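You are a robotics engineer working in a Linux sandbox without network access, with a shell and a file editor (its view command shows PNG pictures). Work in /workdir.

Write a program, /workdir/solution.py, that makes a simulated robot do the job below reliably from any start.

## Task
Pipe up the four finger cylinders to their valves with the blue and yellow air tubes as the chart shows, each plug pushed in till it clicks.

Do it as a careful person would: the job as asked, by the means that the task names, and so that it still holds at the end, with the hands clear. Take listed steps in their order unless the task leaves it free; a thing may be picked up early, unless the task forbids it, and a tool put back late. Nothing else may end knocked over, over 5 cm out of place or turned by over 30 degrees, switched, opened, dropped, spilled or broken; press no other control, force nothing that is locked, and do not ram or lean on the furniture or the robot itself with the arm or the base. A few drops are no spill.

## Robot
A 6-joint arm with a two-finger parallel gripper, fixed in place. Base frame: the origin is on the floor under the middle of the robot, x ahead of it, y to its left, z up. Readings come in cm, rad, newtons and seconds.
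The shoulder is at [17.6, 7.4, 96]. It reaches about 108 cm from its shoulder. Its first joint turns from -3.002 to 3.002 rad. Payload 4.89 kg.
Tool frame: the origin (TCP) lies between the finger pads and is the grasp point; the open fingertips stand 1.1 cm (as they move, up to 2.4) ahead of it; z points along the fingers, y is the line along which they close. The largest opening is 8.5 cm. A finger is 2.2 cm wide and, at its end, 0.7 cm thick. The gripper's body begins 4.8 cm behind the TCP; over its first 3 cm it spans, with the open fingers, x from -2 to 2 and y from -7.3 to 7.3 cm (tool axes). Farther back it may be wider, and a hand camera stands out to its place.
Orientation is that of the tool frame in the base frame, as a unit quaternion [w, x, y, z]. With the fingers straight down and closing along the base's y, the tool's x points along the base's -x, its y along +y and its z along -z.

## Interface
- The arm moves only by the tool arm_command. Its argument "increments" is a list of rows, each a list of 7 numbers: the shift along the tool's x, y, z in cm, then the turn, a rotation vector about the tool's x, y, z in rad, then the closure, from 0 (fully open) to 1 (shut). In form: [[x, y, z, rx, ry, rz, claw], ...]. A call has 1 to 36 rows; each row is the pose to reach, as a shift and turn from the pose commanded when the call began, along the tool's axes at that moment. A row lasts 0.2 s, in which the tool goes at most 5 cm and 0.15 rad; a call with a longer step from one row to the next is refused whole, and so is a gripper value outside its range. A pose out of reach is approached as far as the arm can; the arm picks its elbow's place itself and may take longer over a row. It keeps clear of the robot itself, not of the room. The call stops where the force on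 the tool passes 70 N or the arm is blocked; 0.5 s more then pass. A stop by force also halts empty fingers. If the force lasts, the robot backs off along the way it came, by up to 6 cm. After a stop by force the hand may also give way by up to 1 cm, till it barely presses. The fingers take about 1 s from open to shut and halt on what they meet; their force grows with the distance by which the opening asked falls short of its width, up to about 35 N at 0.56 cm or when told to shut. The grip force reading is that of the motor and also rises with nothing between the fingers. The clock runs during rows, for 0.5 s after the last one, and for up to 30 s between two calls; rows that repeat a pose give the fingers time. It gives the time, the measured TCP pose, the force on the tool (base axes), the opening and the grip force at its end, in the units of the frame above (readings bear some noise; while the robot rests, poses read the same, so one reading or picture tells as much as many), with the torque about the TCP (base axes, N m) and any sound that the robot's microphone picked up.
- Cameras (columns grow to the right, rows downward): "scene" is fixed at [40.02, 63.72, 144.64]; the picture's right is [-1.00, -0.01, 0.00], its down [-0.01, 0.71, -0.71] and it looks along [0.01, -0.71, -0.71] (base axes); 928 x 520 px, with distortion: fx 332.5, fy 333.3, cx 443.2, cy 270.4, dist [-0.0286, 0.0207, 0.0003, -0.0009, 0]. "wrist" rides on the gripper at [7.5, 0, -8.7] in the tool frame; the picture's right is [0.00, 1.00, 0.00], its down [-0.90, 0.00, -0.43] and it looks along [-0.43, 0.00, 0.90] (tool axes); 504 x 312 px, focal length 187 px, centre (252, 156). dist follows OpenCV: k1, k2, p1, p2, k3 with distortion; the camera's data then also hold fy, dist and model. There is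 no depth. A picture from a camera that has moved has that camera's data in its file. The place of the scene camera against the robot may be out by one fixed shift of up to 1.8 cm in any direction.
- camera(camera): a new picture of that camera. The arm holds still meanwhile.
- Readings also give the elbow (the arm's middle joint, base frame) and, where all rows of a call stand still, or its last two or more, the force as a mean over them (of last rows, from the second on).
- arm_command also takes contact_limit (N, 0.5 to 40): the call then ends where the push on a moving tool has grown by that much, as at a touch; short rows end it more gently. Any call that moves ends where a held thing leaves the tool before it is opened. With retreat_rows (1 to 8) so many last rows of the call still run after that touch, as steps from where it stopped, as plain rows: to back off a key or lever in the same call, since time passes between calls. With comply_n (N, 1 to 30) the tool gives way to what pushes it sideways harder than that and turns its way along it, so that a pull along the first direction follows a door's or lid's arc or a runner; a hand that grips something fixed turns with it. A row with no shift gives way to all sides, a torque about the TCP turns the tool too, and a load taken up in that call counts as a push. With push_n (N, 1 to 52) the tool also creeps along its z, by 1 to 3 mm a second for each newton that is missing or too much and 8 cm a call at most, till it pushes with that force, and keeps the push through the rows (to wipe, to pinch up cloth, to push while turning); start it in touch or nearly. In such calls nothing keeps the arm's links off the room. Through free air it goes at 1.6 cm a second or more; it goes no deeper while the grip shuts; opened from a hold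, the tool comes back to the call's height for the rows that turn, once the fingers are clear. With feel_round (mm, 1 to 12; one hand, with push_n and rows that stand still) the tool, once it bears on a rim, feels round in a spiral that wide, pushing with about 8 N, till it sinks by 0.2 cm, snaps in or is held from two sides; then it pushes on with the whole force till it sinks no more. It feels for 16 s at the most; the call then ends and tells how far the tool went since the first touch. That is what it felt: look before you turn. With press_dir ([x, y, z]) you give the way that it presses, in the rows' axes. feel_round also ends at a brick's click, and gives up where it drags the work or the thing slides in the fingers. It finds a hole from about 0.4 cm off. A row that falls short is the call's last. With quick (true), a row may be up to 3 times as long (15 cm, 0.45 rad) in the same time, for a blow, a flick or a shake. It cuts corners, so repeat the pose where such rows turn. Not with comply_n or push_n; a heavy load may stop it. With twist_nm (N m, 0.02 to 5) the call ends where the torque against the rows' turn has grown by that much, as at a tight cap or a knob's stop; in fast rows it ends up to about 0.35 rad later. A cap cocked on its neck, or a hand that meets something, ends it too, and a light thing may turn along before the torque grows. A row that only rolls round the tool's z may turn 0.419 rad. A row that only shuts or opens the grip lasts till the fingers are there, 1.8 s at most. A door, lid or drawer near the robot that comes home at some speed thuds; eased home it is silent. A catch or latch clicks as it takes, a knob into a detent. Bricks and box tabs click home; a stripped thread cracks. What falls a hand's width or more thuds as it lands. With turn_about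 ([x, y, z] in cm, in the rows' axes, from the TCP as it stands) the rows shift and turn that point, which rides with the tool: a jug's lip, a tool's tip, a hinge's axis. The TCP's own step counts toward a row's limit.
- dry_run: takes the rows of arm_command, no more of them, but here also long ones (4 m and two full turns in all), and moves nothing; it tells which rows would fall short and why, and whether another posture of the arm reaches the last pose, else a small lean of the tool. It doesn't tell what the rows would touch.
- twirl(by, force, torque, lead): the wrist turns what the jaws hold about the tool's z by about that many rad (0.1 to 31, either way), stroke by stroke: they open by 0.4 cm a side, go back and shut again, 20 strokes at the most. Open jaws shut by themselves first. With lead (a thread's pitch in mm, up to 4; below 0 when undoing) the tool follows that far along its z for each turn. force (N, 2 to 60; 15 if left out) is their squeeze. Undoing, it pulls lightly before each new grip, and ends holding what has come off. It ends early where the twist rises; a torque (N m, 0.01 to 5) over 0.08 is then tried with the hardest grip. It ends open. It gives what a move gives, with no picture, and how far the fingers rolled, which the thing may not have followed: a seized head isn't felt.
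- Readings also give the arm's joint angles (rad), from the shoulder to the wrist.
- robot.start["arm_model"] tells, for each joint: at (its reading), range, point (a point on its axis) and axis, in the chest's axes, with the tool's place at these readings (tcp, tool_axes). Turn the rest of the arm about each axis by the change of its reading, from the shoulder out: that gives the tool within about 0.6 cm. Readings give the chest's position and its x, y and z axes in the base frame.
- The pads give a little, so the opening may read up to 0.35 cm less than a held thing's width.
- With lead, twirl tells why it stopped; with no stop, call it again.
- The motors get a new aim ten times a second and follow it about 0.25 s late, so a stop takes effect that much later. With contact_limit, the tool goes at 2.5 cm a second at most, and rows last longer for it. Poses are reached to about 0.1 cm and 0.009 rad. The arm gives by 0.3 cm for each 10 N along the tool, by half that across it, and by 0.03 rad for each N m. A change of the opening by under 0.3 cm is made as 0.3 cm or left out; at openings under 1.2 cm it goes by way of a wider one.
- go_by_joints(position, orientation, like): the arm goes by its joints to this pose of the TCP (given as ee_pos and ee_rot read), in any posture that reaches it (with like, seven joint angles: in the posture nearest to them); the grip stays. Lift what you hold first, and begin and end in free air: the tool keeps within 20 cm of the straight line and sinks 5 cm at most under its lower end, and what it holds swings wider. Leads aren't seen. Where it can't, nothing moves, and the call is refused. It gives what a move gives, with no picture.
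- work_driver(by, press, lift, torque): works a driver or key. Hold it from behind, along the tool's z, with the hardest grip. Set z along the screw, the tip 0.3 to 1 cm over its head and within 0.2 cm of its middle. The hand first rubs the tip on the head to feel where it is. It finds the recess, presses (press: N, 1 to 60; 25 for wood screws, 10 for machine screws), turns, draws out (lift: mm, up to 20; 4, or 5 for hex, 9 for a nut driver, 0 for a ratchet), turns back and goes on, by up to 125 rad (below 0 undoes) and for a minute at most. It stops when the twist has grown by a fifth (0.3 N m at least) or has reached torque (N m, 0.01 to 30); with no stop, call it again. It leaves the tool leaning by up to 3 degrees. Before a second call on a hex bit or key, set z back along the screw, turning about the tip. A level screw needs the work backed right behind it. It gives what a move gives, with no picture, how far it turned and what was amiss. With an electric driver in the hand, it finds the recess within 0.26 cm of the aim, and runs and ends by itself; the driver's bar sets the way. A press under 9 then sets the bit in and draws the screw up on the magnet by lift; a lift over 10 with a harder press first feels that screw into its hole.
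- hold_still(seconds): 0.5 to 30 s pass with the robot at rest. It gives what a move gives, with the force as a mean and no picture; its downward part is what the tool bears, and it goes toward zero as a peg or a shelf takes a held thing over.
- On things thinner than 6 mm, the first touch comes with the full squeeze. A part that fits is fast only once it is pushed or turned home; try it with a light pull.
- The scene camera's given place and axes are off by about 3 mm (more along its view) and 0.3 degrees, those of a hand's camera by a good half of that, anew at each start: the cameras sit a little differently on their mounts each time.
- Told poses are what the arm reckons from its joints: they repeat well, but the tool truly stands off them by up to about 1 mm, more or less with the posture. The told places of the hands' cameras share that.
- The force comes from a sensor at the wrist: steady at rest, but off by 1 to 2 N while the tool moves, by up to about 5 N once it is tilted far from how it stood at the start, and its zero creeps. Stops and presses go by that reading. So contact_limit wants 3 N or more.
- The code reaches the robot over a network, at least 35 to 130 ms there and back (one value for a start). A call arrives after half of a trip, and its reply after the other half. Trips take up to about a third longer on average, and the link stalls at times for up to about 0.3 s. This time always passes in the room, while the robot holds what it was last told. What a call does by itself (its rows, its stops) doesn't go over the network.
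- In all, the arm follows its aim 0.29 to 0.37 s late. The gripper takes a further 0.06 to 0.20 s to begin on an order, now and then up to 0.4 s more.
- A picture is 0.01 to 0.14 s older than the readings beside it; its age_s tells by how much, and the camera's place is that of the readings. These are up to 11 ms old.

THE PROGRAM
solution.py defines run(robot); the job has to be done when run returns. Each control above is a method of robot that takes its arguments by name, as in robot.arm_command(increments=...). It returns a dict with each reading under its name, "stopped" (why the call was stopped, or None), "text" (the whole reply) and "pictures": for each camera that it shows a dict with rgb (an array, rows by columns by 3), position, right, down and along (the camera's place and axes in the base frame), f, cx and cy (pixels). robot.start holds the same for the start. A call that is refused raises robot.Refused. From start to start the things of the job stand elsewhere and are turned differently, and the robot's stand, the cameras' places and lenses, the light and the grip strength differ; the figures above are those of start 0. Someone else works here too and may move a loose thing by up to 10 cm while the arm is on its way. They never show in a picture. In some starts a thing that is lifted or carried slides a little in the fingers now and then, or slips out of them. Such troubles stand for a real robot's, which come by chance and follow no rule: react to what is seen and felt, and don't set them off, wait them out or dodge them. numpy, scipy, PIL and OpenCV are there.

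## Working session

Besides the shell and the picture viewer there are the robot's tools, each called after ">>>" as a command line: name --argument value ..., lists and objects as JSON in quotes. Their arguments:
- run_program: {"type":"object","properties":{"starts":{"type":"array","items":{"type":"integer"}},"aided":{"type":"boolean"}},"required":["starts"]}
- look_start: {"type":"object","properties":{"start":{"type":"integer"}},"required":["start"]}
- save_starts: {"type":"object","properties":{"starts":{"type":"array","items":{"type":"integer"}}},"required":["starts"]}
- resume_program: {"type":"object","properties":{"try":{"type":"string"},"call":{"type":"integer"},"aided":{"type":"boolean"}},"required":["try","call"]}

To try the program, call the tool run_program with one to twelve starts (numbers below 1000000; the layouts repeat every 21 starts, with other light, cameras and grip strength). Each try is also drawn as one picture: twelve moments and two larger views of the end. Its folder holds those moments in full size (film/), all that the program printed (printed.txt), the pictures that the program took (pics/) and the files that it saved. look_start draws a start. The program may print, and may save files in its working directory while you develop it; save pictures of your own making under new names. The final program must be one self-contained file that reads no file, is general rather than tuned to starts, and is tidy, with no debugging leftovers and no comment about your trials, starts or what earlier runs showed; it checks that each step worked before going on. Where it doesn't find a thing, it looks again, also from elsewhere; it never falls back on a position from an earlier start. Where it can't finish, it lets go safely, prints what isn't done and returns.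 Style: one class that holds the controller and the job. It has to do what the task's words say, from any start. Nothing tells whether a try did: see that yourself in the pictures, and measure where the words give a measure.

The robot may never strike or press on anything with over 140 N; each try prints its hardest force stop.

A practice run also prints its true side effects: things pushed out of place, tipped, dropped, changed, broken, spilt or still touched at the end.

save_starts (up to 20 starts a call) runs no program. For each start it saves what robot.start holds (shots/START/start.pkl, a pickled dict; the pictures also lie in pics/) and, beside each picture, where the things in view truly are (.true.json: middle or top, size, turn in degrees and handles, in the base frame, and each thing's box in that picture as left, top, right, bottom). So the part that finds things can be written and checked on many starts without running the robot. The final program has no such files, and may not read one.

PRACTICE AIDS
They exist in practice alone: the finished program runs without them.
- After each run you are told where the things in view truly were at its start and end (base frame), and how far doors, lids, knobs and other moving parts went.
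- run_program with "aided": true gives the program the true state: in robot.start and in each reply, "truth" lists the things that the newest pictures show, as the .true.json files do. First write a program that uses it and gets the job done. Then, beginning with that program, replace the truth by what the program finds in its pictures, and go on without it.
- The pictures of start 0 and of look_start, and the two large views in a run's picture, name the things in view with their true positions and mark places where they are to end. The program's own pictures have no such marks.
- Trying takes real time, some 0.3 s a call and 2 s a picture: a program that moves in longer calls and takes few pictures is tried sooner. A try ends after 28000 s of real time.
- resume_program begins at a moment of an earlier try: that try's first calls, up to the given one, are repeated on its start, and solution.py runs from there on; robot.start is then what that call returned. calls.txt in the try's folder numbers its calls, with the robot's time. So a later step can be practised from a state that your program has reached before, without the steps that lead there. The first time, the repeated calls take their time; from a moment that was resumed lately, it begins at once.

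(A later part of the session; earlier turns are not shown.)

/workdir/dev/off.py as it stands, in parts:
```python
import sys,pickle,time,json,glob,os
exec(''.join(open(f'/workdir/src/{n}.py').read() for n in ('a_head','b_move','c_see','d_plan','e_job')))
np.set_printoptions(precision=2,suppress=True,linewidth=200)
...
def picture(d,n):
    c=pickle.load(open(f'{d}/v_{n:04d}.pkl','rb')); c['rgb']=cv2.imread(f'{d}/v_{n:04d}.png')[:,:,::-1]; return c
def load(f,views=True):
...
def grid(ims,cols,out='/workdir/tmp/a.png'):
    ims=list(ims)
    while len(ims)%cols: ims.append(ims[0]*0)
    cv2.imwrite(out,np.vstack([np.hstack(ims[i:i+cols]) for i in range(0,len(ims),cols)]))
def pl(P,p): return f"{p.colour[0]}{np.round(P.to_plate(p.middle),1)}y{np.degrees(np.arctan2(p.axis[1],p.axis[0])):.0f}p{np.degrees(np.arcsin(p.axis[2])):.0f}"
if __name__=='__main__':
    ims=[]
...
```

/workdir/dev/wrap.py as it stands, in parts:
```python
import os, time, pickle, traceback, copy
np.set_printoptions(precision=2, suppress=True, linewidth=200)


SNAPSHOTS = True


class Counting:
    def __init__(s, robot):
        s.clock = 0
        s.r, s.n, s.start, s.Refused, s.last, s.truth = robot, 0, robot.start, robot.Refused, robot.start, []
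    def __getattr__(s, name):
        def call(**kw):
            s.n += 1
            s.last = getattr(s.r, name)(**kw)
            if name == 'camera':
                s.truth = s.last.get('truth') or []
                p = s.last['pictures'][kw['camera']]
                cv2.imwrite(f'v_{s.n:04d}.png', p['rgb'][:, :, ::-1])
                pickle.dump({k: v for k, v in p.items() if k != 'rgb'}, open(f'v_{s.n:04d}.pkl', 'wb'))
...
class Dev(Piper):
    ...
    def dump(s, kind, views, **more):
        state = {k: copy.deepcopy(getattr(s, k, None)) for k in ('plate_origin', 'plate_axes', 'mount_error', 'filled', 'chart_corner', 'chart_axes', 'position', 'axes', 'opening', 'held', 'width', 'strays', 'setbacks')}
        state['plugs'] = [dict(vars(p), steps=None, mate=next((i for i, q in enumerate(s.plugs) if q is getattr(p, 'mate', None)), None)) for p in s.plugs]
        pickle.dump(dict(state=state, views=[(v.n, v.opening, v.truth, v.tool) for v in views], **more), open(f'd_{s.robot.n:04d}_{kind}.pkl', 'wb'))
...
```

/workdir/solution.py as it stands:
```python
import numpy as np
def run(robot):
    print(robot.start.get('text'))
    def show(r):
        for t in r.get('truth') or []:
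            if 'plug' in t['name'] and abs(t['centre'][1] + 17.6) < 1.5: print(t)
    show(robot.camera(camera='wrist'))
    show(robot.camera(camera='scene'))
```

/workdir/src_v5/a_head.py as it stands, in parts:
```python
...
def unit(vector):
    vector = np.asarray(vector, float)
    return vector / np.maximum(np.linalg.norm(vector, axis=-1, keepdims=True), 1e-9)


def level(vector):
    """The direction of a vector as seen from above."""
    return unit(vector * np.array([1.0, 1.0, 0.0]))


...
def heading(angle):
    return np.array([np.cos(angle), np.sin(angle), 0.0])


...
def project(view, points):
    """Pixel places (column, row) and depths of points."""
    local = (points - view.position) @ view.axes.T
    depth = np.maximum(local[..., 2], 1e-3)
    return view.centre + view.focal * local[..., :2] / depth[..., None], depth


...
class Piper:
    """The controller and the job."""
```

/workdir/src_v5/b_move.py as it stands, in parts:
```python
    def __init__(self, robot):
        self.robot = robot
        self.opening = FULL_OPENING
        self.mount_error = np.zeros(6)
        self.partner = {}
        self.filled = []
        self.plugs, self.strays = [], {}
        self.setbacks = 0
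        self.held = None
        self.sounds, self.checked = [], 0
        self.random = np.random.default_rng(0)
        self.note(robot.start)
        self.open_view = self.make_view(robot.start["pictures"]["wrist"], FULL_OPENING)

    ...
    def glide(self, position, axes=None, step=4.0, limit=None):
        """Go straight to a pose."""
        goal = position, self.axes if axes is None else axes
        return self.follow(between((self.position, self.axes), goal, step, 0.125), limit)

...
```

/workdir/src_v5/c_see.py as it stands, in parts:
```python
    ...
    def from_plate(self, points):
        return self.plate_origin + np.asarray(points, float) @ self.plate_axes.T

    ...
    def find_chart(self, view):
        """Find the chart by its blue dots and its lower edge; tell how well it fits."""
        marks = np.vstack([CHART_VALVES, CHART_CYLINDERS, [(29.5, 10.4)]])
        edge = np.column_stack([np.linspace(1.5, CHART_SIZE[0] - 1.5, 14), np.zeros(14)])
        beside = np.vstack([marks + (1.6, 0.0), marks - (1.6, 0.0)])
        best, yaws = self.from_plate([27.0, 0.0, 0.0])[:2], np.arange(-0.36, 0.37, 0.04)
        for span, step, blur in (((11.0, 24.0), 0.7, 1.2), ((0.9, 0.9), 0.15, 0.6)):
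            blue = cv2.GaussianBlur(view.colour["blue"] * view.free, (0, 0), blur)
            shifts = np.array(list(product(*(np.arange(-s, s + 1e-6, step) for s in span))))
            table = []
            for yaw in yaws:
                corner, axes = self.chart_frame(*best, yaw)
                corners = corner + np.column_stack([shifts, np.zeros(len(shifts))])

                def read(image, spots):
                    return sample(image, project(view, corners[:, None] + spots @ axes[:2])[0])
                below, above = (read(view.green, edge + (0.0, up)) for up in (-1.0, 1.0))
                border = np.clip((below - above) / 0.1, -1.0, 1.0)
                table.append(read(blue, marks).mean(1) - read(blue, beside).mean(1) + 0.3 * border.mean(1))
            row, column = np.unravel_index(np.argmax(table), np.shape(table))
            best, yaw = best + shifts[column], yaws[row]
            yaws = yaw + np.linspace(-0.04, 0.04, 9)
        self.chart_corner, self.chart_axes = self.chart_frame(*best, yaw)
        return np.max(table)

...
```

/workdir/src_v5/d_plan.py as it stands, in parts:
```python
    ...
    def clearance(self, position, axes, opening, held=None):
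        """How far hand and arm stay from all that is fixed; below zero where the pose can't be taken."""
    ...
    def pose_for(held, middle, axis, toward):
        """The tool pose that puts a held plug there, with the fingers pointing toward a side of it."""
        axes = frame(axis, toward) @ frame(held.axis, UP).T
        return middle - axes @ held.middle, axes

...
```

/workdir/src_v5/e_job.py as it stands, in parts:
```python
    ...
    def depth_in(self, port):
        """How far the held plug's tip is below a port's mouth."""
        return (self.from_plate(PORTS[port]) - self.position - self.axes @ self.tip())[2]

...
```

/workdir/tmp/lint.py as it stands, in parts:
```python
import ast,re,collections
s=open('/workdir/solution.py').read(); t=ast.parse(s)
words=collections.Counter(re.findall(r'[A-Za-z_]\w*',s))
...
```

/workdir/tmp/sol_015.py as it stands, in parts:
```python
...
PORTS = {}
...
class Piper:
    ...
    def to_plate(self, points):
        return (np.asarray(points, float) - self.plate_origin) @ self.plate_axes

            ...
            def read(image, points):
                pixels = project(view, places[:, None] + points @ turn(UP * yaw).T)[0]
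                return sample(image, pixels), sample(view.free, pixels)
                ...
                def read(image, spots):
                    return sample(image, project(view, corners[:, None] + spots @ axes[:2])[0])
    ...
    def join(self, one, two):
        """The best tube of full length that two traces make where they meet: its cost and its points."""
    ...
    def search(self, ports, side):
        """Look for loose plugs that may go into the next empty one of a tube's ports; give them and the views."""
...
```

View /workdir/tmp/b.png

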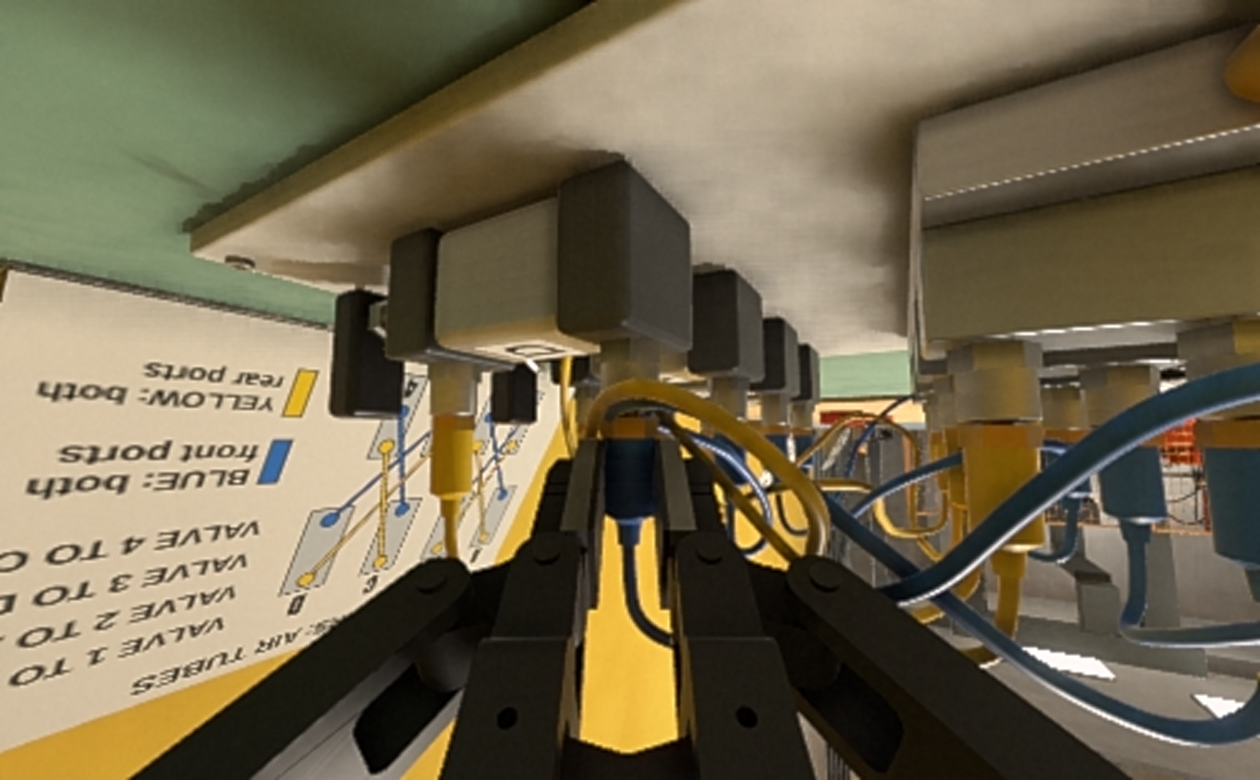

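View /workdir/tmp/a.png

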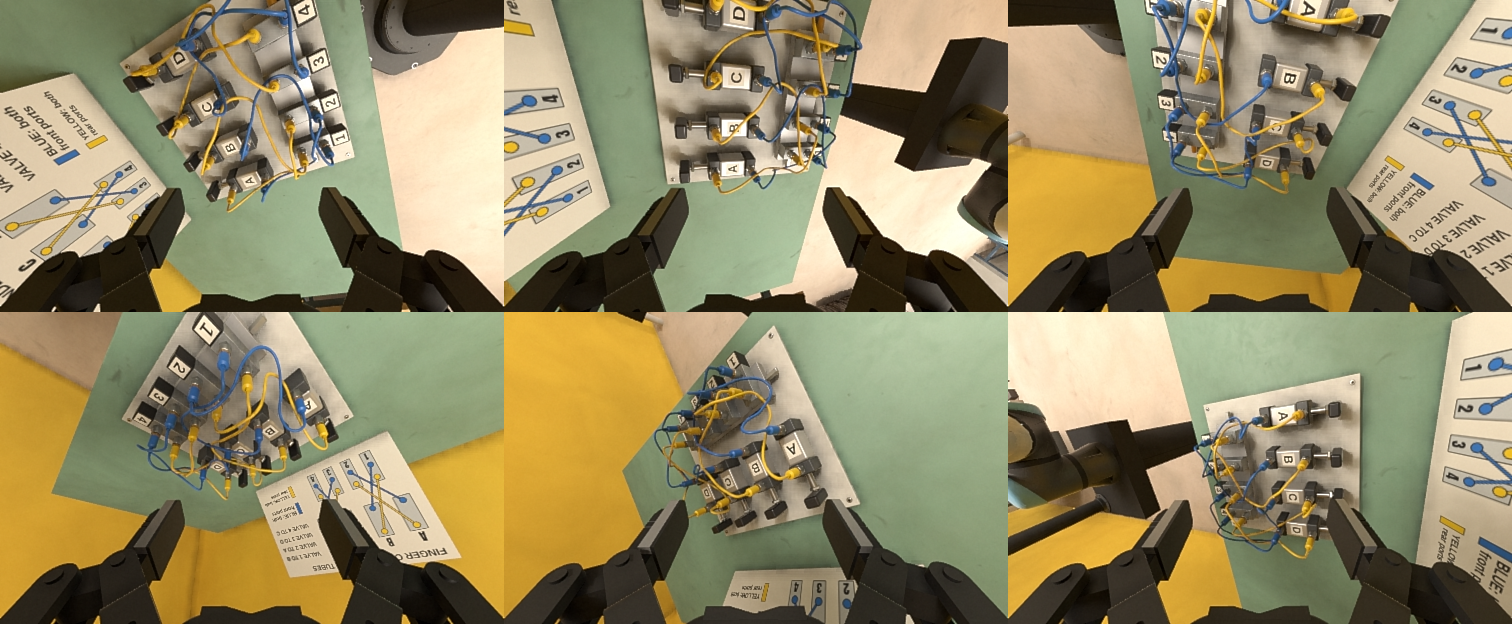

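```bash
cd /workdir && cp tmp/sol_015.py solution.py && cat > tmp/near.py <<'E'
import sys; sys.path.insert(0,'/workdir/dev')
from off import *
import re
rows=[]
for d in sorted(glob.glob('/workdir/runs/01[34]_start*')):
    L=open(d+'/log.txt').read().split('\n'); stock=None; hold=None
    for i,l in enumerate(L):
        if ' stock ' in l: stock=int(l.split()[0])
        if ' hold ' in l: hold=int(l.split()[0])
        m=re.search(r"enter \('(.)', '(\w+)'\) yaw (\d+) (\w+) (\S+)",l)
        if m:
            port=(m.group(1),m.group(2)); nxt=next((x for x in L[i+1:i+4] if ' push ' in x),'') if m.group(4)=='True' else ''
            P,_,D=load(f'{d}/d_{stock:04d}_stock.pkl',False)
            pts=[np.linspace(a,b,4) for p in P.plugs if p.port and p.mate and p.mate.port for a,b in zip(p.tube,p.tube[1:])]
            if pts:
                q=P.to_plate(np.vstack(pts))-PORTS[port]; q=q[(q[:,2]>-0.6)&(q[:,2]<5)]
            r=np.hypot(q[:,0],q[:,1]) if pts else []
            near=(r.min(),q[r.argmin(),2]) if len(r) else (9,0)
            rows.append((near[0],near[1],d[-11:].strip('/'),hold,port[0]+port[1][0],m.group(4),m.group(5),' '.join(nxt.split()[3:])))
pickle.dump(rows,open('/workdir/tmp/near.pkl','wb'))
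print(len(rows))
for r in sorted(rows):
    if r[0]<1.3 or r[5]=='False' or len(r[7].split())>5: print(f'{r[0]:.2f} z{r[1]:.1f}',*r[2:])
import collections
print(collections.Counter(len(r[7].split())-1 for r in rows))
dep=np.array([float(r[7].split(':')[-1]) for r in rows if r[7].startswith('True')]); print(np.percentile(dep,[0,1,5,25,50,75,95,100]))
E
OMP_NUM_THREADS=1 python3 tmp/near.py
```

```text
400
0.01 z0.7 013_start1 1011 Db True 0.87 False 0:1.16 0:1.17 3:1.21 -7:1.23 3:1.24 7:1.26 -3:1.25 -7:1.30
0.01 z0.7 013_start1 1026 Db True 0.45 True 0:1.18 0:1.28 3:1.37
0.06 z2.8 014_start31 317 Ab True 0.59 True 0:1.04 0:1.47
0.15 z1.5 014_start34 631 3y True 0.73 False 0:0.90 0:0.94 3:1.00 -7:1.00 3:1.06 7:1.09 -3:1.10 -7:1.12 -3:1.11
0.15 z1.5 014_start34 649 3y True 0.80 True 0:0.99 0:1.10 3:1.13 -7:1.16 3:1.38
0.20 z4.5 014_start25 669 Db True 0.50 True 0:1.20
0.27 z2.7 014_start41 317 Ab True 0.47 True 0:1.28
0.30 z2.2 014_start28 317 Ab True 0.92 True 0:1.39
0.34 z2.3 013_start20 419 2b True 0.66 True 0:0.84 0:1.01 3:1.13
0.35 z1.4 013_start20 1110 3y True 0.46 False 0:0.77 0:0.95 3:1.08 -7:1.24 3:1.37 7:1.73
0.35 z1.4 013_start20 1122 3y True 0.93 False 0:1.42 0:1.49 3:1.67
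0.35 z1.4 013_start20 1131 3y True 0.74 False 0:0.74 0:0.74 3:0.74 -7:0.73 3:0.76 7:0.79 -3:0.77 -7:0.77 -3:0.77 17:0.79 -3:0.81 -14:0.75 -3:0.76 24:0.87 -28:0.88
0.35 z1.4 013_start20 1152 3y True 0.94 False 0:0.95 0:0.95 3:0.96 -7:0.96 3:0.93 7:0.95 -3:0.96 -7:0.94 -3:0.95 17:0.95 -3:0.98 -14:0.96 -3:1.05 24:1.22 -28:1.70
0.37 z1.0 013_start20 1666 3y True 0.65 True 0:0.93 0:0.97 3:1.05 -7:1.06 3:1.24
0.39 z1.2 014_start34 564 3y True 0.75 False 0:1.02 0:1.04 3:1.07 -7:1.10 3:1.12 3:1.16 -7:1.13 -3:1.14
0.39 z1.2 014_start34 579 3y True 0.75 False 0:0.98 0:1.02 3:1.06 -7:1.17 3:1.25 3:1.30 -7:1.28 -3:1.23
0.40 z1.4 013_start20 1006 3y True 0.48 False 0:0.94 0:0.99 3:1.17 -7:1.33 3:1.47 7:1.58 -3:1.61 -7:1.64
0.40 z1.4 013_start20 1021 3y True 0.87 False 0:1.45 0:1.56 3:1.57 -7:1.63 3:1.65 7:1.73
0.40 z1.4 013_start20 1033 3y True 0.66 False 0:0.67 0:0.67 3:0.65 -7:0.64 3:0.65 7:0.66 -3:0.68 -7:0.66 -3:0.63 17:0.68 -3:0.69 -14:0.66 -3:0.65 24:0.74 -28:0.81
0.40 z1.4 013_start20 1054 3y True 0.83 False 0:0.82 0:0.82 3:0.84 -7:0.83 3:0.83 7:0.82 -3:0.83 -7:0.84 -3:0.85 17:0.85 -3:0.85 -14:0.92 -3:0.93 24:0.97 -28:1.33
0.41 z1.4 013_start20 1227 3y True 0.96 False 0:1.18 0:1.20 3:1.26 -7:1.26 3:1.29 7:1.34 -3:1.36 -7:1.36 -3:1.36
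0.41 z1.4 013_start20 1245 3y True 0.71 False 0:1.20 0:1.33 3:1.41 -7:1.39 3:1.42 7:1.47 -3:1.49 -7:1.46 -3:1.47
0.41 z1.4 013_start20 1260 3y True 0.50 False 0:0.51 0:0.50 3:0.53 -7:0.51 3:0.53 7:0.57 -3:0.58 -7:0.52 -3:0.52 17:0.65 -3:0.62 -14:0.60 -3:0.58 24:0.75 -28:0.81
0.41 z1.4 013_start20 1283 3y True 0.85 False 0:0.85 0:0.85 3:0.87 -7:0.87 3:0.87 7:0.86 -3:0.88 -7:0.89 -3:0.88 17:0.94 -3:0.96 -14:0.98 -3:1.01 24:1.32 -28:1.78
0.46 z1.8 013_start20 873 3y True 0.50 False 0:0.89 0:0.90 3:0.98 -7:1.03 3:1.12 7:1.28 -3:1.31 -7:1.35 -3:1.37
0.46 z1.8 013_start20 888 3y True 0.71 False 0:1.20 0:1.31 3:1.36 -7:1.40 3:1.42 7:1.55 -3:1.60 -7:1.59
0.46 z1.8 013_start20 904 3y True 0.63 False 0:0.64 0:0.64 3:0.65 -7:0.64 3:0.64 7:0.71 -3:0.70 -7:0.70 -3:0.68 17:0.85 -3:0.84 -14:0.87 -3:0.85 24:1.21 -28:1.46
0.46 z1.8 013_start20 925 3y True 0.91 False 0:1.47 0:1.46 3:1.47 -7:1.46 3:1.47 7:1.56 -3:1.54 -7:1.59 -3:1.65
0.47 z1.9 014_start41 644 Db True 0.68 True 0:0.96 0:0.98 3:1.55
0.56 z3.2 014_start22 305 Ab True 0.77 True 0:1.20
0.60 z2.5 013_start3 528 Cb True 0.46 True 0:0.81 0:0.88 3:0.92 -7:1.33
0.63 z3.1 014_start34 757 3b True 0.51 True 0:1.23
0.66 z2.9 014_start41 281 2b True 0.67 True 0:1.33
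0.67 z2.3 014_start31 279 2b True 0.51 True 0:1.14
0.69 z0.7 014_start31 512 3y True 0.88 True 0:1.36
0.71 z0.8 014_start41 520 3y True 0.71 True 0:1.16
0.74 z3.2 014_start40 307 Ab True 0.77 True 0:1.30
0.75 z3.8 014_start37 306 Ab True 0.50 True 0:1.32
0.78 z3.5 013_start4 298 Ab True 0.53 True 0:1.31
0.78 z4.1 014_start27 312 Ab True 0.55 True 0:1.22
0.83 z0.3 013_start20 1434 3b True 0.40 True 0:0.92 0:1.33
0.86 z0.5 013_start4 196 Ay True 0.41 False 0:0.86 0:0.97 3:1.04 -7:1.04 3:1.06 7:1.12 -3:1.18 -7:1.15 -3:1.15
0.86 z0.5 013_start4 211 Ay True 0.53 True 0:0.97 0:1.11 3:1.16 -7:1.17 3:1.22 7:1.27 -3:1.30 -7:1.35
0.95 z1.5 014_start27 510 3y True 0.69 True 0:1.19
0.98 z3.4 013_start8 461 Cb True 0.73 True 0:1.18
1.00 z0.2 013_start16 824 Db True 0.74 True 0:0.78 0:0.79 3:1.26
1.07 z3.1 014_start35 556 Cb True 0.74 True 0:1.25
1.12 z-0.0 014_start35 401 Ab True 0.84 True 0:1.36
1.14 z3.5 014_start27 272 2b True 0.44 True 0:1.02 0:1.26
1.17 z2.9 014_start34 522 Cb True 0.70 True 0:0.79 0:0.80 3:0.84 -7:1.39
1.22 z-0.5 013_start20 380 Ab True 0.53 True 0:1.33
1.30 z5.0 014_start22 608 3b False -1.17 
1.30 z5.0 014_start22 616 3b False -1.11 
2.30 z0.2 013_start9 154 Bb True 0.69 False 0:0.77 0:0.78 3:0.87 -7:0.88 3:0.94 7:0.97 -3:0.95 -7:0.92 -3:0.90 17:1.06 -3:1.03 -14:0.97 -3:0.94 24:1.23 -28:1.17
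2.30 z0.2 013_start9 194 Bb True 0.93 False 0:1.42 0:1.42 3:1.46 -7:1.38 3:1.43 7:1.54 -3:1.48 -7:1.38 14:1.53 -3:1.52 7:1.57
4.11 z-0.1 013_start20 609 Cb True 0.72 False 0:0.80 0:0.80 3:1.02 -7:1.05 3:1.06 7:1.14 -3:1.16 -7:1.14 14:1.29
4.11 z-0.1 013_start20 627 Cb True 0.48 False 0:1.04 0:1.12 3:1.27 -7:1.28 3:1.29 7:1.32 -3:1.32 -7:1.33 14:1.37
4.11 z-0.1 013_start20 644 Cb True 0.40 False 0:0.41 0:0.40 3:0.42 -7:0.43 3:0.41 7:0.41 -3:0.42 -7:0.42 -3:0.41 17:0.43 -3:0.42 -14:0.41 -3:0.42 24:0.43 -28:0.47
4.11 z-0.1 013_start20 665 Cb True 0.47 False 0:0.47 0:0.47 3:0.46 -7:0.48 3:0.46 7:0.46 -3:0.46 -7:0.49 -3:0.47 17:0.46 -3:0.48 -14:0.51 -3:0.48 24:0.45 -28:0.53
5.86 z4.6 013_start8 653 Cy True 0.68 True 0:0.84 0:0.84 3:0.86 -7:0.89 3:1.26
5.97 z5.0 014_start34 198 2y False 1.20 
5.97 z5.0 014_start34 204 2y False 1.20 
6.28 z4.6 013_start14 248 2y True 0.36 False 0:0.95 0:1.12 3:1.20 -7:1.29 3:1.32 3:1.37 -7:1.28 -3:1.07 0:1.34 -3:1.33 -3:1.47
6.28 z4.6 013_start14 267 2y True 1.00 False 0:1.24 0:1.28 3:1.26 -7:1.25 3:1.28 7:1.27 -3:1.22 -7:1.21 -3:1.21 17:1.22 -17:1.22 -3:1.19 -3:1.16
6.28 z4.6 013_start14 288 2y True 0.65 False 0:0.78 0:0.81 3:0.86 -7:0.91 3:0.93 7:0.95 -3:0.96 -7:0.97 -3:0.99 17:1.01 -17:0.99 -3:1.00 -3:1.01
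6.28 z4.6 013_start14 309 2y True 0.78 False 0:0.94 0:0.96 3:0.93 -7:0.95 3:0.95 7:0.97 -3:0.99 -7:1.01 -3:1.01 17:1.71
8.40 z2.8 013_start19 396 Cy True 0.75 False 0:0.76 0:0.76 3:0.73 -7:0.78 3:0.77 7:0.70 -3:0.73 -7:0.78 -3:0.80 17:0.74 -3:0.74 -14:0.86 -3:0.88 24:0.84 -28:0.94
8.40 z2.8 013_start19 418 Cy True 0.65 False 0:0.90 0:0.92 3:0.94 -7:0.96 3:0.94 7:0.99 -3:0.98 -7:0.97 -3:0.97 17:0.97 -3:1.00 -14:0.99 -3:0.98 24:0.99 -28:0.98
8.40 z2.8 013_start19 439 Cy True 0.91 False 0:1.05 0:1.05 3:1.04 -7:1.03 3:1.03 7:1.02 -3:1.07 -7:1.05 -3:1.04 17:1.02 -3:1.05 -14:1.03 -3:1.04 24:1.03 -28:1.06
8.40 z2.8 013_start19 462 Cy True 0.47 False 0:1.03 0:1.04 3:1.03 -7:1.04 3:1.04 7:1.09 -3:1.09 -7:1.06 -3:1.04 17:1.09 -3:1.11 -14:1.05 -3:1.04 24:1.06 -28:1.05
Counter({1: 261, 2: 62, 3: 22, 15: 14, 4: 13, 9: 8, 8: 6, -1: 4, 5: 3, 11: 2, 13: 2, 6: 2, 10: 1})
[0.95 1.02 1.09 1.17 1.24 1.3  1.38 1.9 ]
```

```bash
cd /workdir && cat > tmp/geo.py <<'E'
import sys; sys.path.insert(0,'/workdir/dev')
from off import *
def panel(P,port,title):
    S=11; W=44*S; im=np.full((W+24*S,W,3),255,np.uint8)
    top=lambda p:(int((22-p[1])*S),int((22-p[0])*S)); side=lambda p:(int((22-p[0])*S),int(W+(23-p[2])*S))
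    for lo,hi,m,h,t,_ in BLOCKS:
        cv2.rectangle(im,top((lo,m-h)),top((hi,m+h)),(190,190,190),1); cv2.rectangle(im,side((lo,0,0)),side((hi,0,t)),(190,190,190),1)
    for p in P.plugs:
        q=P.to_plate(p.tube); col=(200,80,0) if p.colour=='blue' else (0,170,230)
        for a,b in zip(q,q[1:]):
            cv2.line(im,top(a),top(b),col,max(1,int(a[2]/4)),cv2.LINE_AA)
            if q[0][1]*PORTS[port][1]>0: cv2.line(im,side(a),side(b),col,1,cv2.LINE_AA)
        cv2.circle(im,top(P.to_plate(p.middle)),7,col,-1)
    cv2.circle(im,top(PORTS[port]),9,(0,0,255),1); cv2.circle(im,side(PORTS[port]),5,(0,0,255),1); cv2.putText(im,title,(3,14),0,.5,(0,0,0),1)
    return im
if __name__=='__main__':
    ims=[]
    for a in sys.argv[1:]:
        d,n,p=a.split(':'); f=[f for f in sorted(glob.glob(f'/workdir/runs/{d}/d_*_stock.pkl')) if int(f.split('/d_')[1][:4])<=int(n)][-1]
        P,_,D=load(f,False); ims.append(panel(P,(p[0],'blue' if p[1]=='b' else 'yellow'),a))
    grid(ims,3)
E
python3 tmp/geo.py 014_start34:564:3y 013_start1:1011:Db 013_start20:873:3y 014_start41:644:Db 013_start3:528:Cb 014_start31:317:Ab
```

```text
(no output)
```

View /workdir/tmp/a.png

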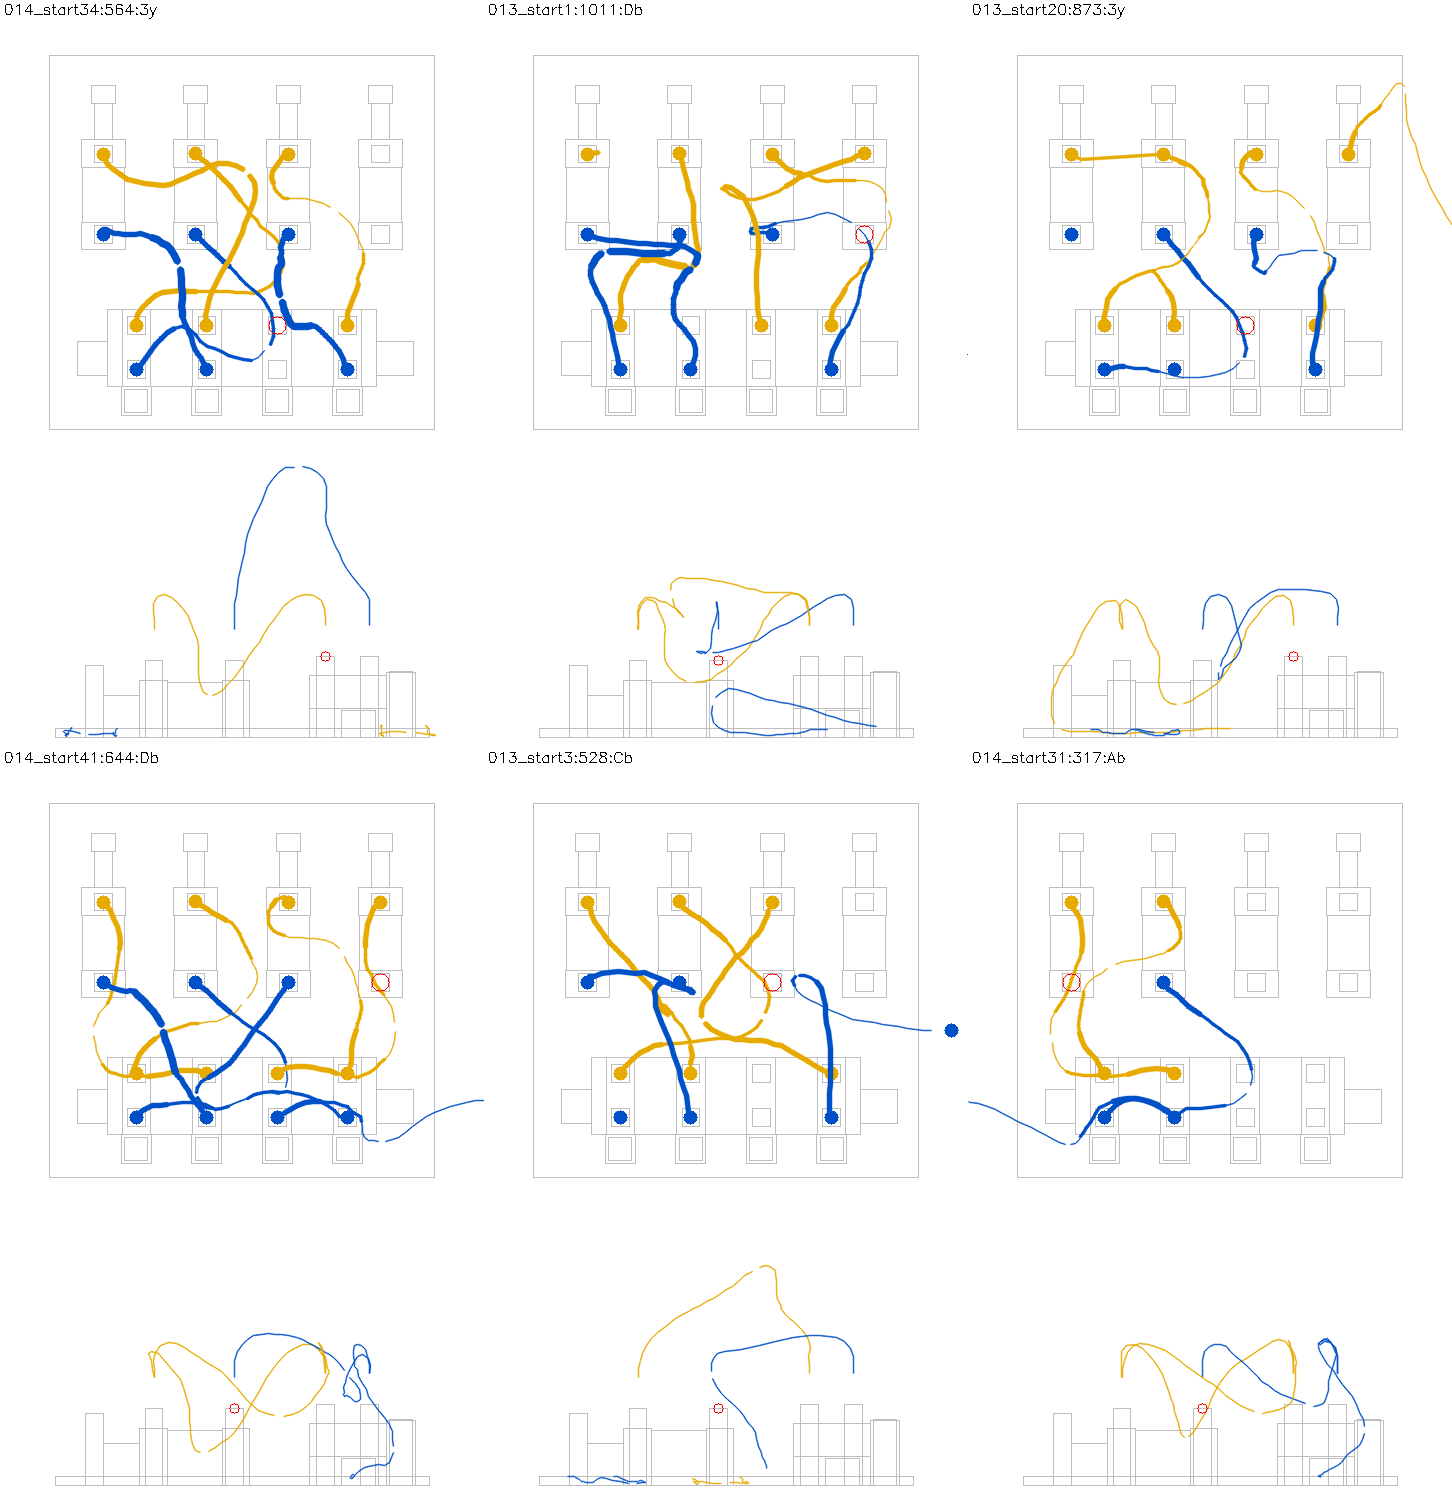

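```bash
cd /workdir && cat > dev/exp.py <<'E'
"""usage: exp.py body.py run:call:port ...  -> solution.py that runs body's trial(P, port, yaw) from a 'hold' moment"""
import sys,base64,re; sys.path.insert(0,'/workdir/dev')
from off import *
states={}
for a in sys.argv[2:]:
    d,n,p=a.split(':'); f=[f for f in sorted(glob.glob(f'/workdir/runs/{d}/d_*_stock.pkl')) if int(f.split('/d_')[1][:4])<=int(n)][-1]
    P,_,D=load(f,False); port=(p[0],'blue' if p[1]=='b' else 'yellow')
    clock=float([l for l in open(f'/workdir/runs/{d}/calls.txt') if l.split()[0]==n][0].split()[1])
    plugs=[dict(port=q.port,colour=q.colour,middle=q.middle.tolist(),axis=q.axis.tolist(),tube=q.tube.tolist()) for q in P.plugs if q.port and q.port!=P.partner[port]]
    states[clock]=dict(port=port,plugs=plugs,filled=P.filled,partner=P.partner,arrays={k:getattr(P,k).tolist() for k in ('plate_origin','plate_axes','mount_error','chart_corner','chart_axes')})
s=''.join(open(f'/workdir/src/{n}.py').read() for n in ('a_head','b_move','c_see','d_plan','e_job'))
s=s[:s.index('\n\ndef run(robot):')]+'\nSTATES='+repr(states)+'''
np.set_printoptions(precision=2, suppress=True, linewidth=200)
class R:
    def __init__(s, r):
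        s.r = r; s.Refused = r.Refused; s.start = r.camera(camera='wrist'); s.last = s.start
    def __getattr__(s, n):
        def call(**k):
            s.last = getattr(s.r, n)(**k); return s.last
        return call
def run(robot):
    S = STATES[min(STATES, key=lambda c: abs(c - robot.start['clock']))]
    P = Piper(R(robot)); P.opening = 0.0
    for k, v in S['arrays'].items(): setattr(P, k, np.array(v))
    P.filled, P.partner, port = S['filled'], S['partner'], S['port']
    P.plugs = [SimpleNamespace(port=q['port'], colour=q['colour'], mate=None, **{k: np.array(q[k]) for k in ('middle', 'axis', 'tube')}) for q in S['plugs']]
    P.held = SimpleNamespace(middle=(P.from_plate(PORTS[port]) + (TIP + 2.0) * UP - P.position) @ P.axes * (1, 0, 1), axis=unit(-UP @ P.axes * (1, 0, 1)), width=PLUG_WIDTH, lead=0.0)
    trial(P, port, np.radians(15) * round(np.arctan2(P.axes[1, 2], P.axes[0, 2]) / np.radians(15)))
'''+open(sys.argv[1]).read()
compile(s,'s','exec'); open('/workdir/solution.py','w').write(s)
E
cat > tmp/body1.py <<'E'
def trial(P, port, yaw):
    mouth = P.from_plate(PORTS[port])
    best = None
    for p in P.plugs:
        for a, b in zip(p.tube, p.tube[1:]):
            for q in np.linspace(a, b, 4) - mouth:
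                if -0.5 < q[2] < 4 and (best is None or np.hypot(*q[:2]) < np.hypot(*best[0][:2])): best = q, unit(b - a)
    q, d = best; t = level(d) * np.sign(d[2] + 1e-6); n = np.cross(UP, t); n *= np.sign(n @ q)
    print('crossing', q, 'dir', d, 't', t, 'n', n, 'yaw', np.degrees(yaw))
    pose = lambda o: P.pose_for(P.held, mouth + TIP * UP + o, -UP, heading(yaw))
    ims = []
    def shot(text):
        v = P.picture(); px, dep = project(v, mouth + 0.8 * UP); sc = 300 / (8 * v.focal / dep)
        im = cv2.warpAffine(np.ascontiguousarray(v.rgb[:, :, ::-1]).astype(np.uint8), np.array([[-sc, 0, 150 + px[0] * sc], [0, -sc, 150 + px[1] * sc]]), (300, 300), flags=cv2.INTER_CUBIC)
        cv2.putText(im, text, (3, 14), 0, .5, (0, 0, 255), 1); ims.append(im)
    variants = [('plain', [])]
    for sn in (1, -1):
        variants.append((f'flat{sn}', [-2.0 * sn * n + 2 * UP, -2.0 * sn * n + 0.2 * UP, 0.2 * UP]))
        for st in (1, -1):
            a, b = sn * n, 1.4 * st * t
            variants.append((f'dip{sn},{st}', [-1.8 * a + b + 2 * UP, -1.8 * a + b - UP, 1.2 * a + b - UP, 1.2 * a + b + 0.35 * UP]))
    for name, path in variants:
        gap = min([P.clearance(*pose(o), PLUG_WIDTH) for o in path], default=9)
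        print(name, 'gap', round(gap, 2))
        if gap < 0.1: continue
        stopped = None
        for o in path:
            stopped = stopped or P.glide(*pose(o), 0.5, 6.0)
        if path: shot(name + ' swept')
        if not stopped:
            P.glide(*pose(0.35 * UP), 0.5, 8.0); shot(name + ' over')
            P.glide(P.position - 1.3 * UP, step=0.15, limit=5.0); print('  depth', round(P.depth_in(port), 2), P.robot.last.get('heard')); shot(name + ' in')
        else: print('  stopped')
        P.glide(P.position + 4.5 * UP, step=0.5); P.glide(*pose(3.5 * UP), 1.0)
    while len(ims) % 5: ims.append(ims[0] * 0)
    cv2.imwrite('sheet.png', np.vstack([np.hstack(ims[i:i + 5]) for i in range(0, len(ims), 5)]))
E
python3 dev/exp.py tmp/body1.py 014_start34:564:3y 013_start1:1011:Db 013_start20:873:3y
```

```text
(no output)
```

>>> resume_program --try "014_start34" --call 564 --aided true

```text
start 34: the program crashed; ended at 1535 s after 1 calls; force stops 0; side effects: fa yellow2 tube b is still touched; fa blue2 tube is still touched; picture: runs/017_start34/film.png
truly, at the start (base frame, cm): blue air tube middle [56.6, 28.2, 74.3]; blue tube plug middle [54.4, 17.4, 74.7], turned -1.0 degrees; blue tube plug middle [58.6, 17.3, 74.7], turned -1.0 degrees; blue air tube middle [72.8, 27.9, 74.4]; blue tube plug middle [72.4, 17.0, 74.7], turned 9.0 degrees; blue tube plug middle [76.3, 17.3, 74.7], turned 10.0 degrees; blue air tube middle [66.2, -50.0, 74.3]; blue tube plug middle [61.3, -40.2, 74.7], turned 19.0 degrees; blue tube plug middle [63.9, -39.3, 74.7], turned 22.0 degrees; blue air tube middle [85.7, -48.9, 74.3]; blue tube plug middle [83.3, -38.1, 74.7], turned 2.0 degrees; blue tube plug middle [87.5, -38.0, 74.7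], turned 2.0 degrees; yellow air tube middle [67.5, 28.6, 74.4]; yellow tube plug middle [64.1, 17.7, 74.7], turned -8.0 degrees; yellow tube plug middle [67.1, 18.1, 74.7], turned -105.0 degrees; yellow air tube middle [84.5, 23.6, 74.3]
truly, at the end (base frame, cm): blue air tube middle [65.2, -7.5, 84.7]; blue tube plug middle [72.7, -5.8, 81.8], turned 15.0 degrees; blue tube plug middle [60.3, -0.4, 82.2], turned -180.0 degrees; blue air tube middle [68.1, -2.8, 91.7]; blue tube plug middle [60.3, -6.8, 82.2], turned -91.0 degrees; blue tube plug middle [72.7, 2.6, 81.8], turned -136.0 degrees; blue air tube middle [65.0, -11.3, 86.6]; blue tube plug middle [72.7, -14.2, 81.8], turned 165.0 degrees; blue tube plug middle [60.3, -19.6, 82.2], turned 14.0 degrees; blue air tube middle [85.7, -48.9, 74.3]; blue tube plug middle [83.3, -38.1, 74.7], turned 2.0 degrees; blue tube plug middle [87.5, -38.0, 74.7], turned 2.0 degrees; yellow air tube middle [70.9, -7.8, 85.5]; yellow tube plug middle [79.9, -5.8, 81.8], turned 16.0 degrees; yellow tube plug middle [64.3, -0.4, 82.2], turned -179.0 degrees; yellow air tube middle [74.4, -5.9, 87.1]
Traceback (most recent call last):
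  File "solution.py", line 1628, in run
    P = Piper(R(robot)); P.opening = 0.0
  File "solution.py", line 254, in __init__
    self.note(robot.start)
    ~~~~~~~~~^^^^^^^^^^^^^
  File "solution.py", line 261, in note
    w, x, y, z = reply["ee_rot"]
                 ~~~~~^^^^^^^^^^
KeyError: 'ee_rot'
```

```bash
cd /workdir && sed -i "s/s.start = r.camera(camera='wrist'); s.last/s.start = r.arm_command(increments=[[0, 0, 0, 0, 0, 0, 1]]); s.start['pictures'] = r.camera(camera='wrist')['pictures']; s.last/; s/abs(c - robot.start\['clock'\]))\]/abs(c - robot.start['clock']))]/" dev/exp.py && python3 - <<'E'
s=open('/workdir/dev/exp.py').read()
s=s.replace("""    S = STATES[min(STATES, key=lambda c: abs(c - robot.start['clock']))]
    P = Piper(R(robot)); P.opening = 0.0
""","""    P = Piper(R(robot)); P.opening = 0.0
    S = STATES[min(STATES, key=lambda c: abs(c - P.robot.start['clock']))]
""")
open('/workdir/dev/exp.py','w').write(s)
E
python3 dev/exp.py tmp/body1.py 014_start34:564:3y 013_start1:1011:Db 013_start20:873:3y
```

```text
(no output)
```

>>> resume_program --try "014_start34" --call 564 --aided true

```text
start 34: the program ran to its end; ended at 1624 s after 72 calls; force stops 0; side effects: fa yellow2 tube b is still touched; picture: runs/018_start34/film.png
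truly, at the start (base frame, cm): blue air tube middle [56.6, 28.2, 74.3]; blue tube plug middle [54.4, 17.4, 74.7], turned -1.0 degrees; blue tube plug middle [58.6, 17.3, 74.7], turned -1.0 degrees; blue air tube middle [72.8, 27.9, 74.4]; blue tube plug middle [72.4, 17.0, 74.7], turned 9.0 degrees; blue tube plug middle [76.3, 17.3, 74.7], turned 10.0 degrees; blue air tube middle [66.2, -50.0, 74.3]; blue tube plug middle [61.3, -40.2, 74.7], turned 19.0 degrees; blue tube plug middle [63.9, -39.3, 74.7], turned 22.0 degrees; blue air tube middle [85.7, -48.9, 74.3]; blue tube plug middle [83.3, -38.1, 74.7], turned 2.0 degrees; blue tube plug middle [87.5, -38.0, 74.7], turned 2.0 degrees; yellow air tube middle [67.5, 28.6, 74.4]; yellow tube plug middle [64.1, 17.7, 74.7], turned -8.0 degrees; yellow tube plug middle [67.1, 18.1, 74.7], turned -105.0 degrees; yellow air tube middle [84.5, 23.6, 74.3]
truly, at the end (base frame, cm): blue air tube middle [65.1, -7.6, 84.5]; blue tube plug middle [72.7, -5.8, 81.8], turned 15.0 degrees; blue tube plug middle [60.3, -0.4, 82.2], turned -180.0 degrees; blue air tube middle [68.0, -2.8, 91.8]; blue tube plug middle [60.3, -6.8, 82.2], turned -91.0 degrees; blue tube plug middle [72.7, 2.6, 81.8], turned -136.0 degrees; blue air tube middle [63.8, -12.4, 85.5]; blue tube plug middle [72.7, -14.2, 81.8], turned 165.0 degrees; blue tube plug middle [60.3, -19.7, 82.2], turned 15.0 degrees; blue air tube middle [85.7, -48.9, 74.3]; blue tube plug middle [83.3, -38.1, 74.7], turned 2.0 degrees; blue tube plug middle [87.5, -38.0, 74.7], turned 2.0 degrees; yellow air tube middle [70.9, -7.8, 85.4]; yellow tube plug middle [79.9, -5.8, 81.8], turned 16.0 degrees; yellow tube plug middle [64.3, -0.4, 82.2], turned -179.0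 degrees; yellow air tube middle [74.4, -5.9, 87.1]
crossing [-0.06  0.38  1.18] dir [-0.85 -0.04 -0.52] t [1.   0.04 0.  ] n [-0.04  1.    0.  ] yaw 0.0
plain gap 9
  depth 0.39 None
flat1 gap 1.74
  depth 0.48 None
dip1,1 gap 0.52
  depth 0.16 None
dip1,-1 gap 0.7
  depth 0.17 None
flat-1 gap 1.77
  depth -0.18 None
dip-1,1 gap 0.52
  depth 0.37 None
dip-1,-1 gap 0.68
  depth 0.34 None
```

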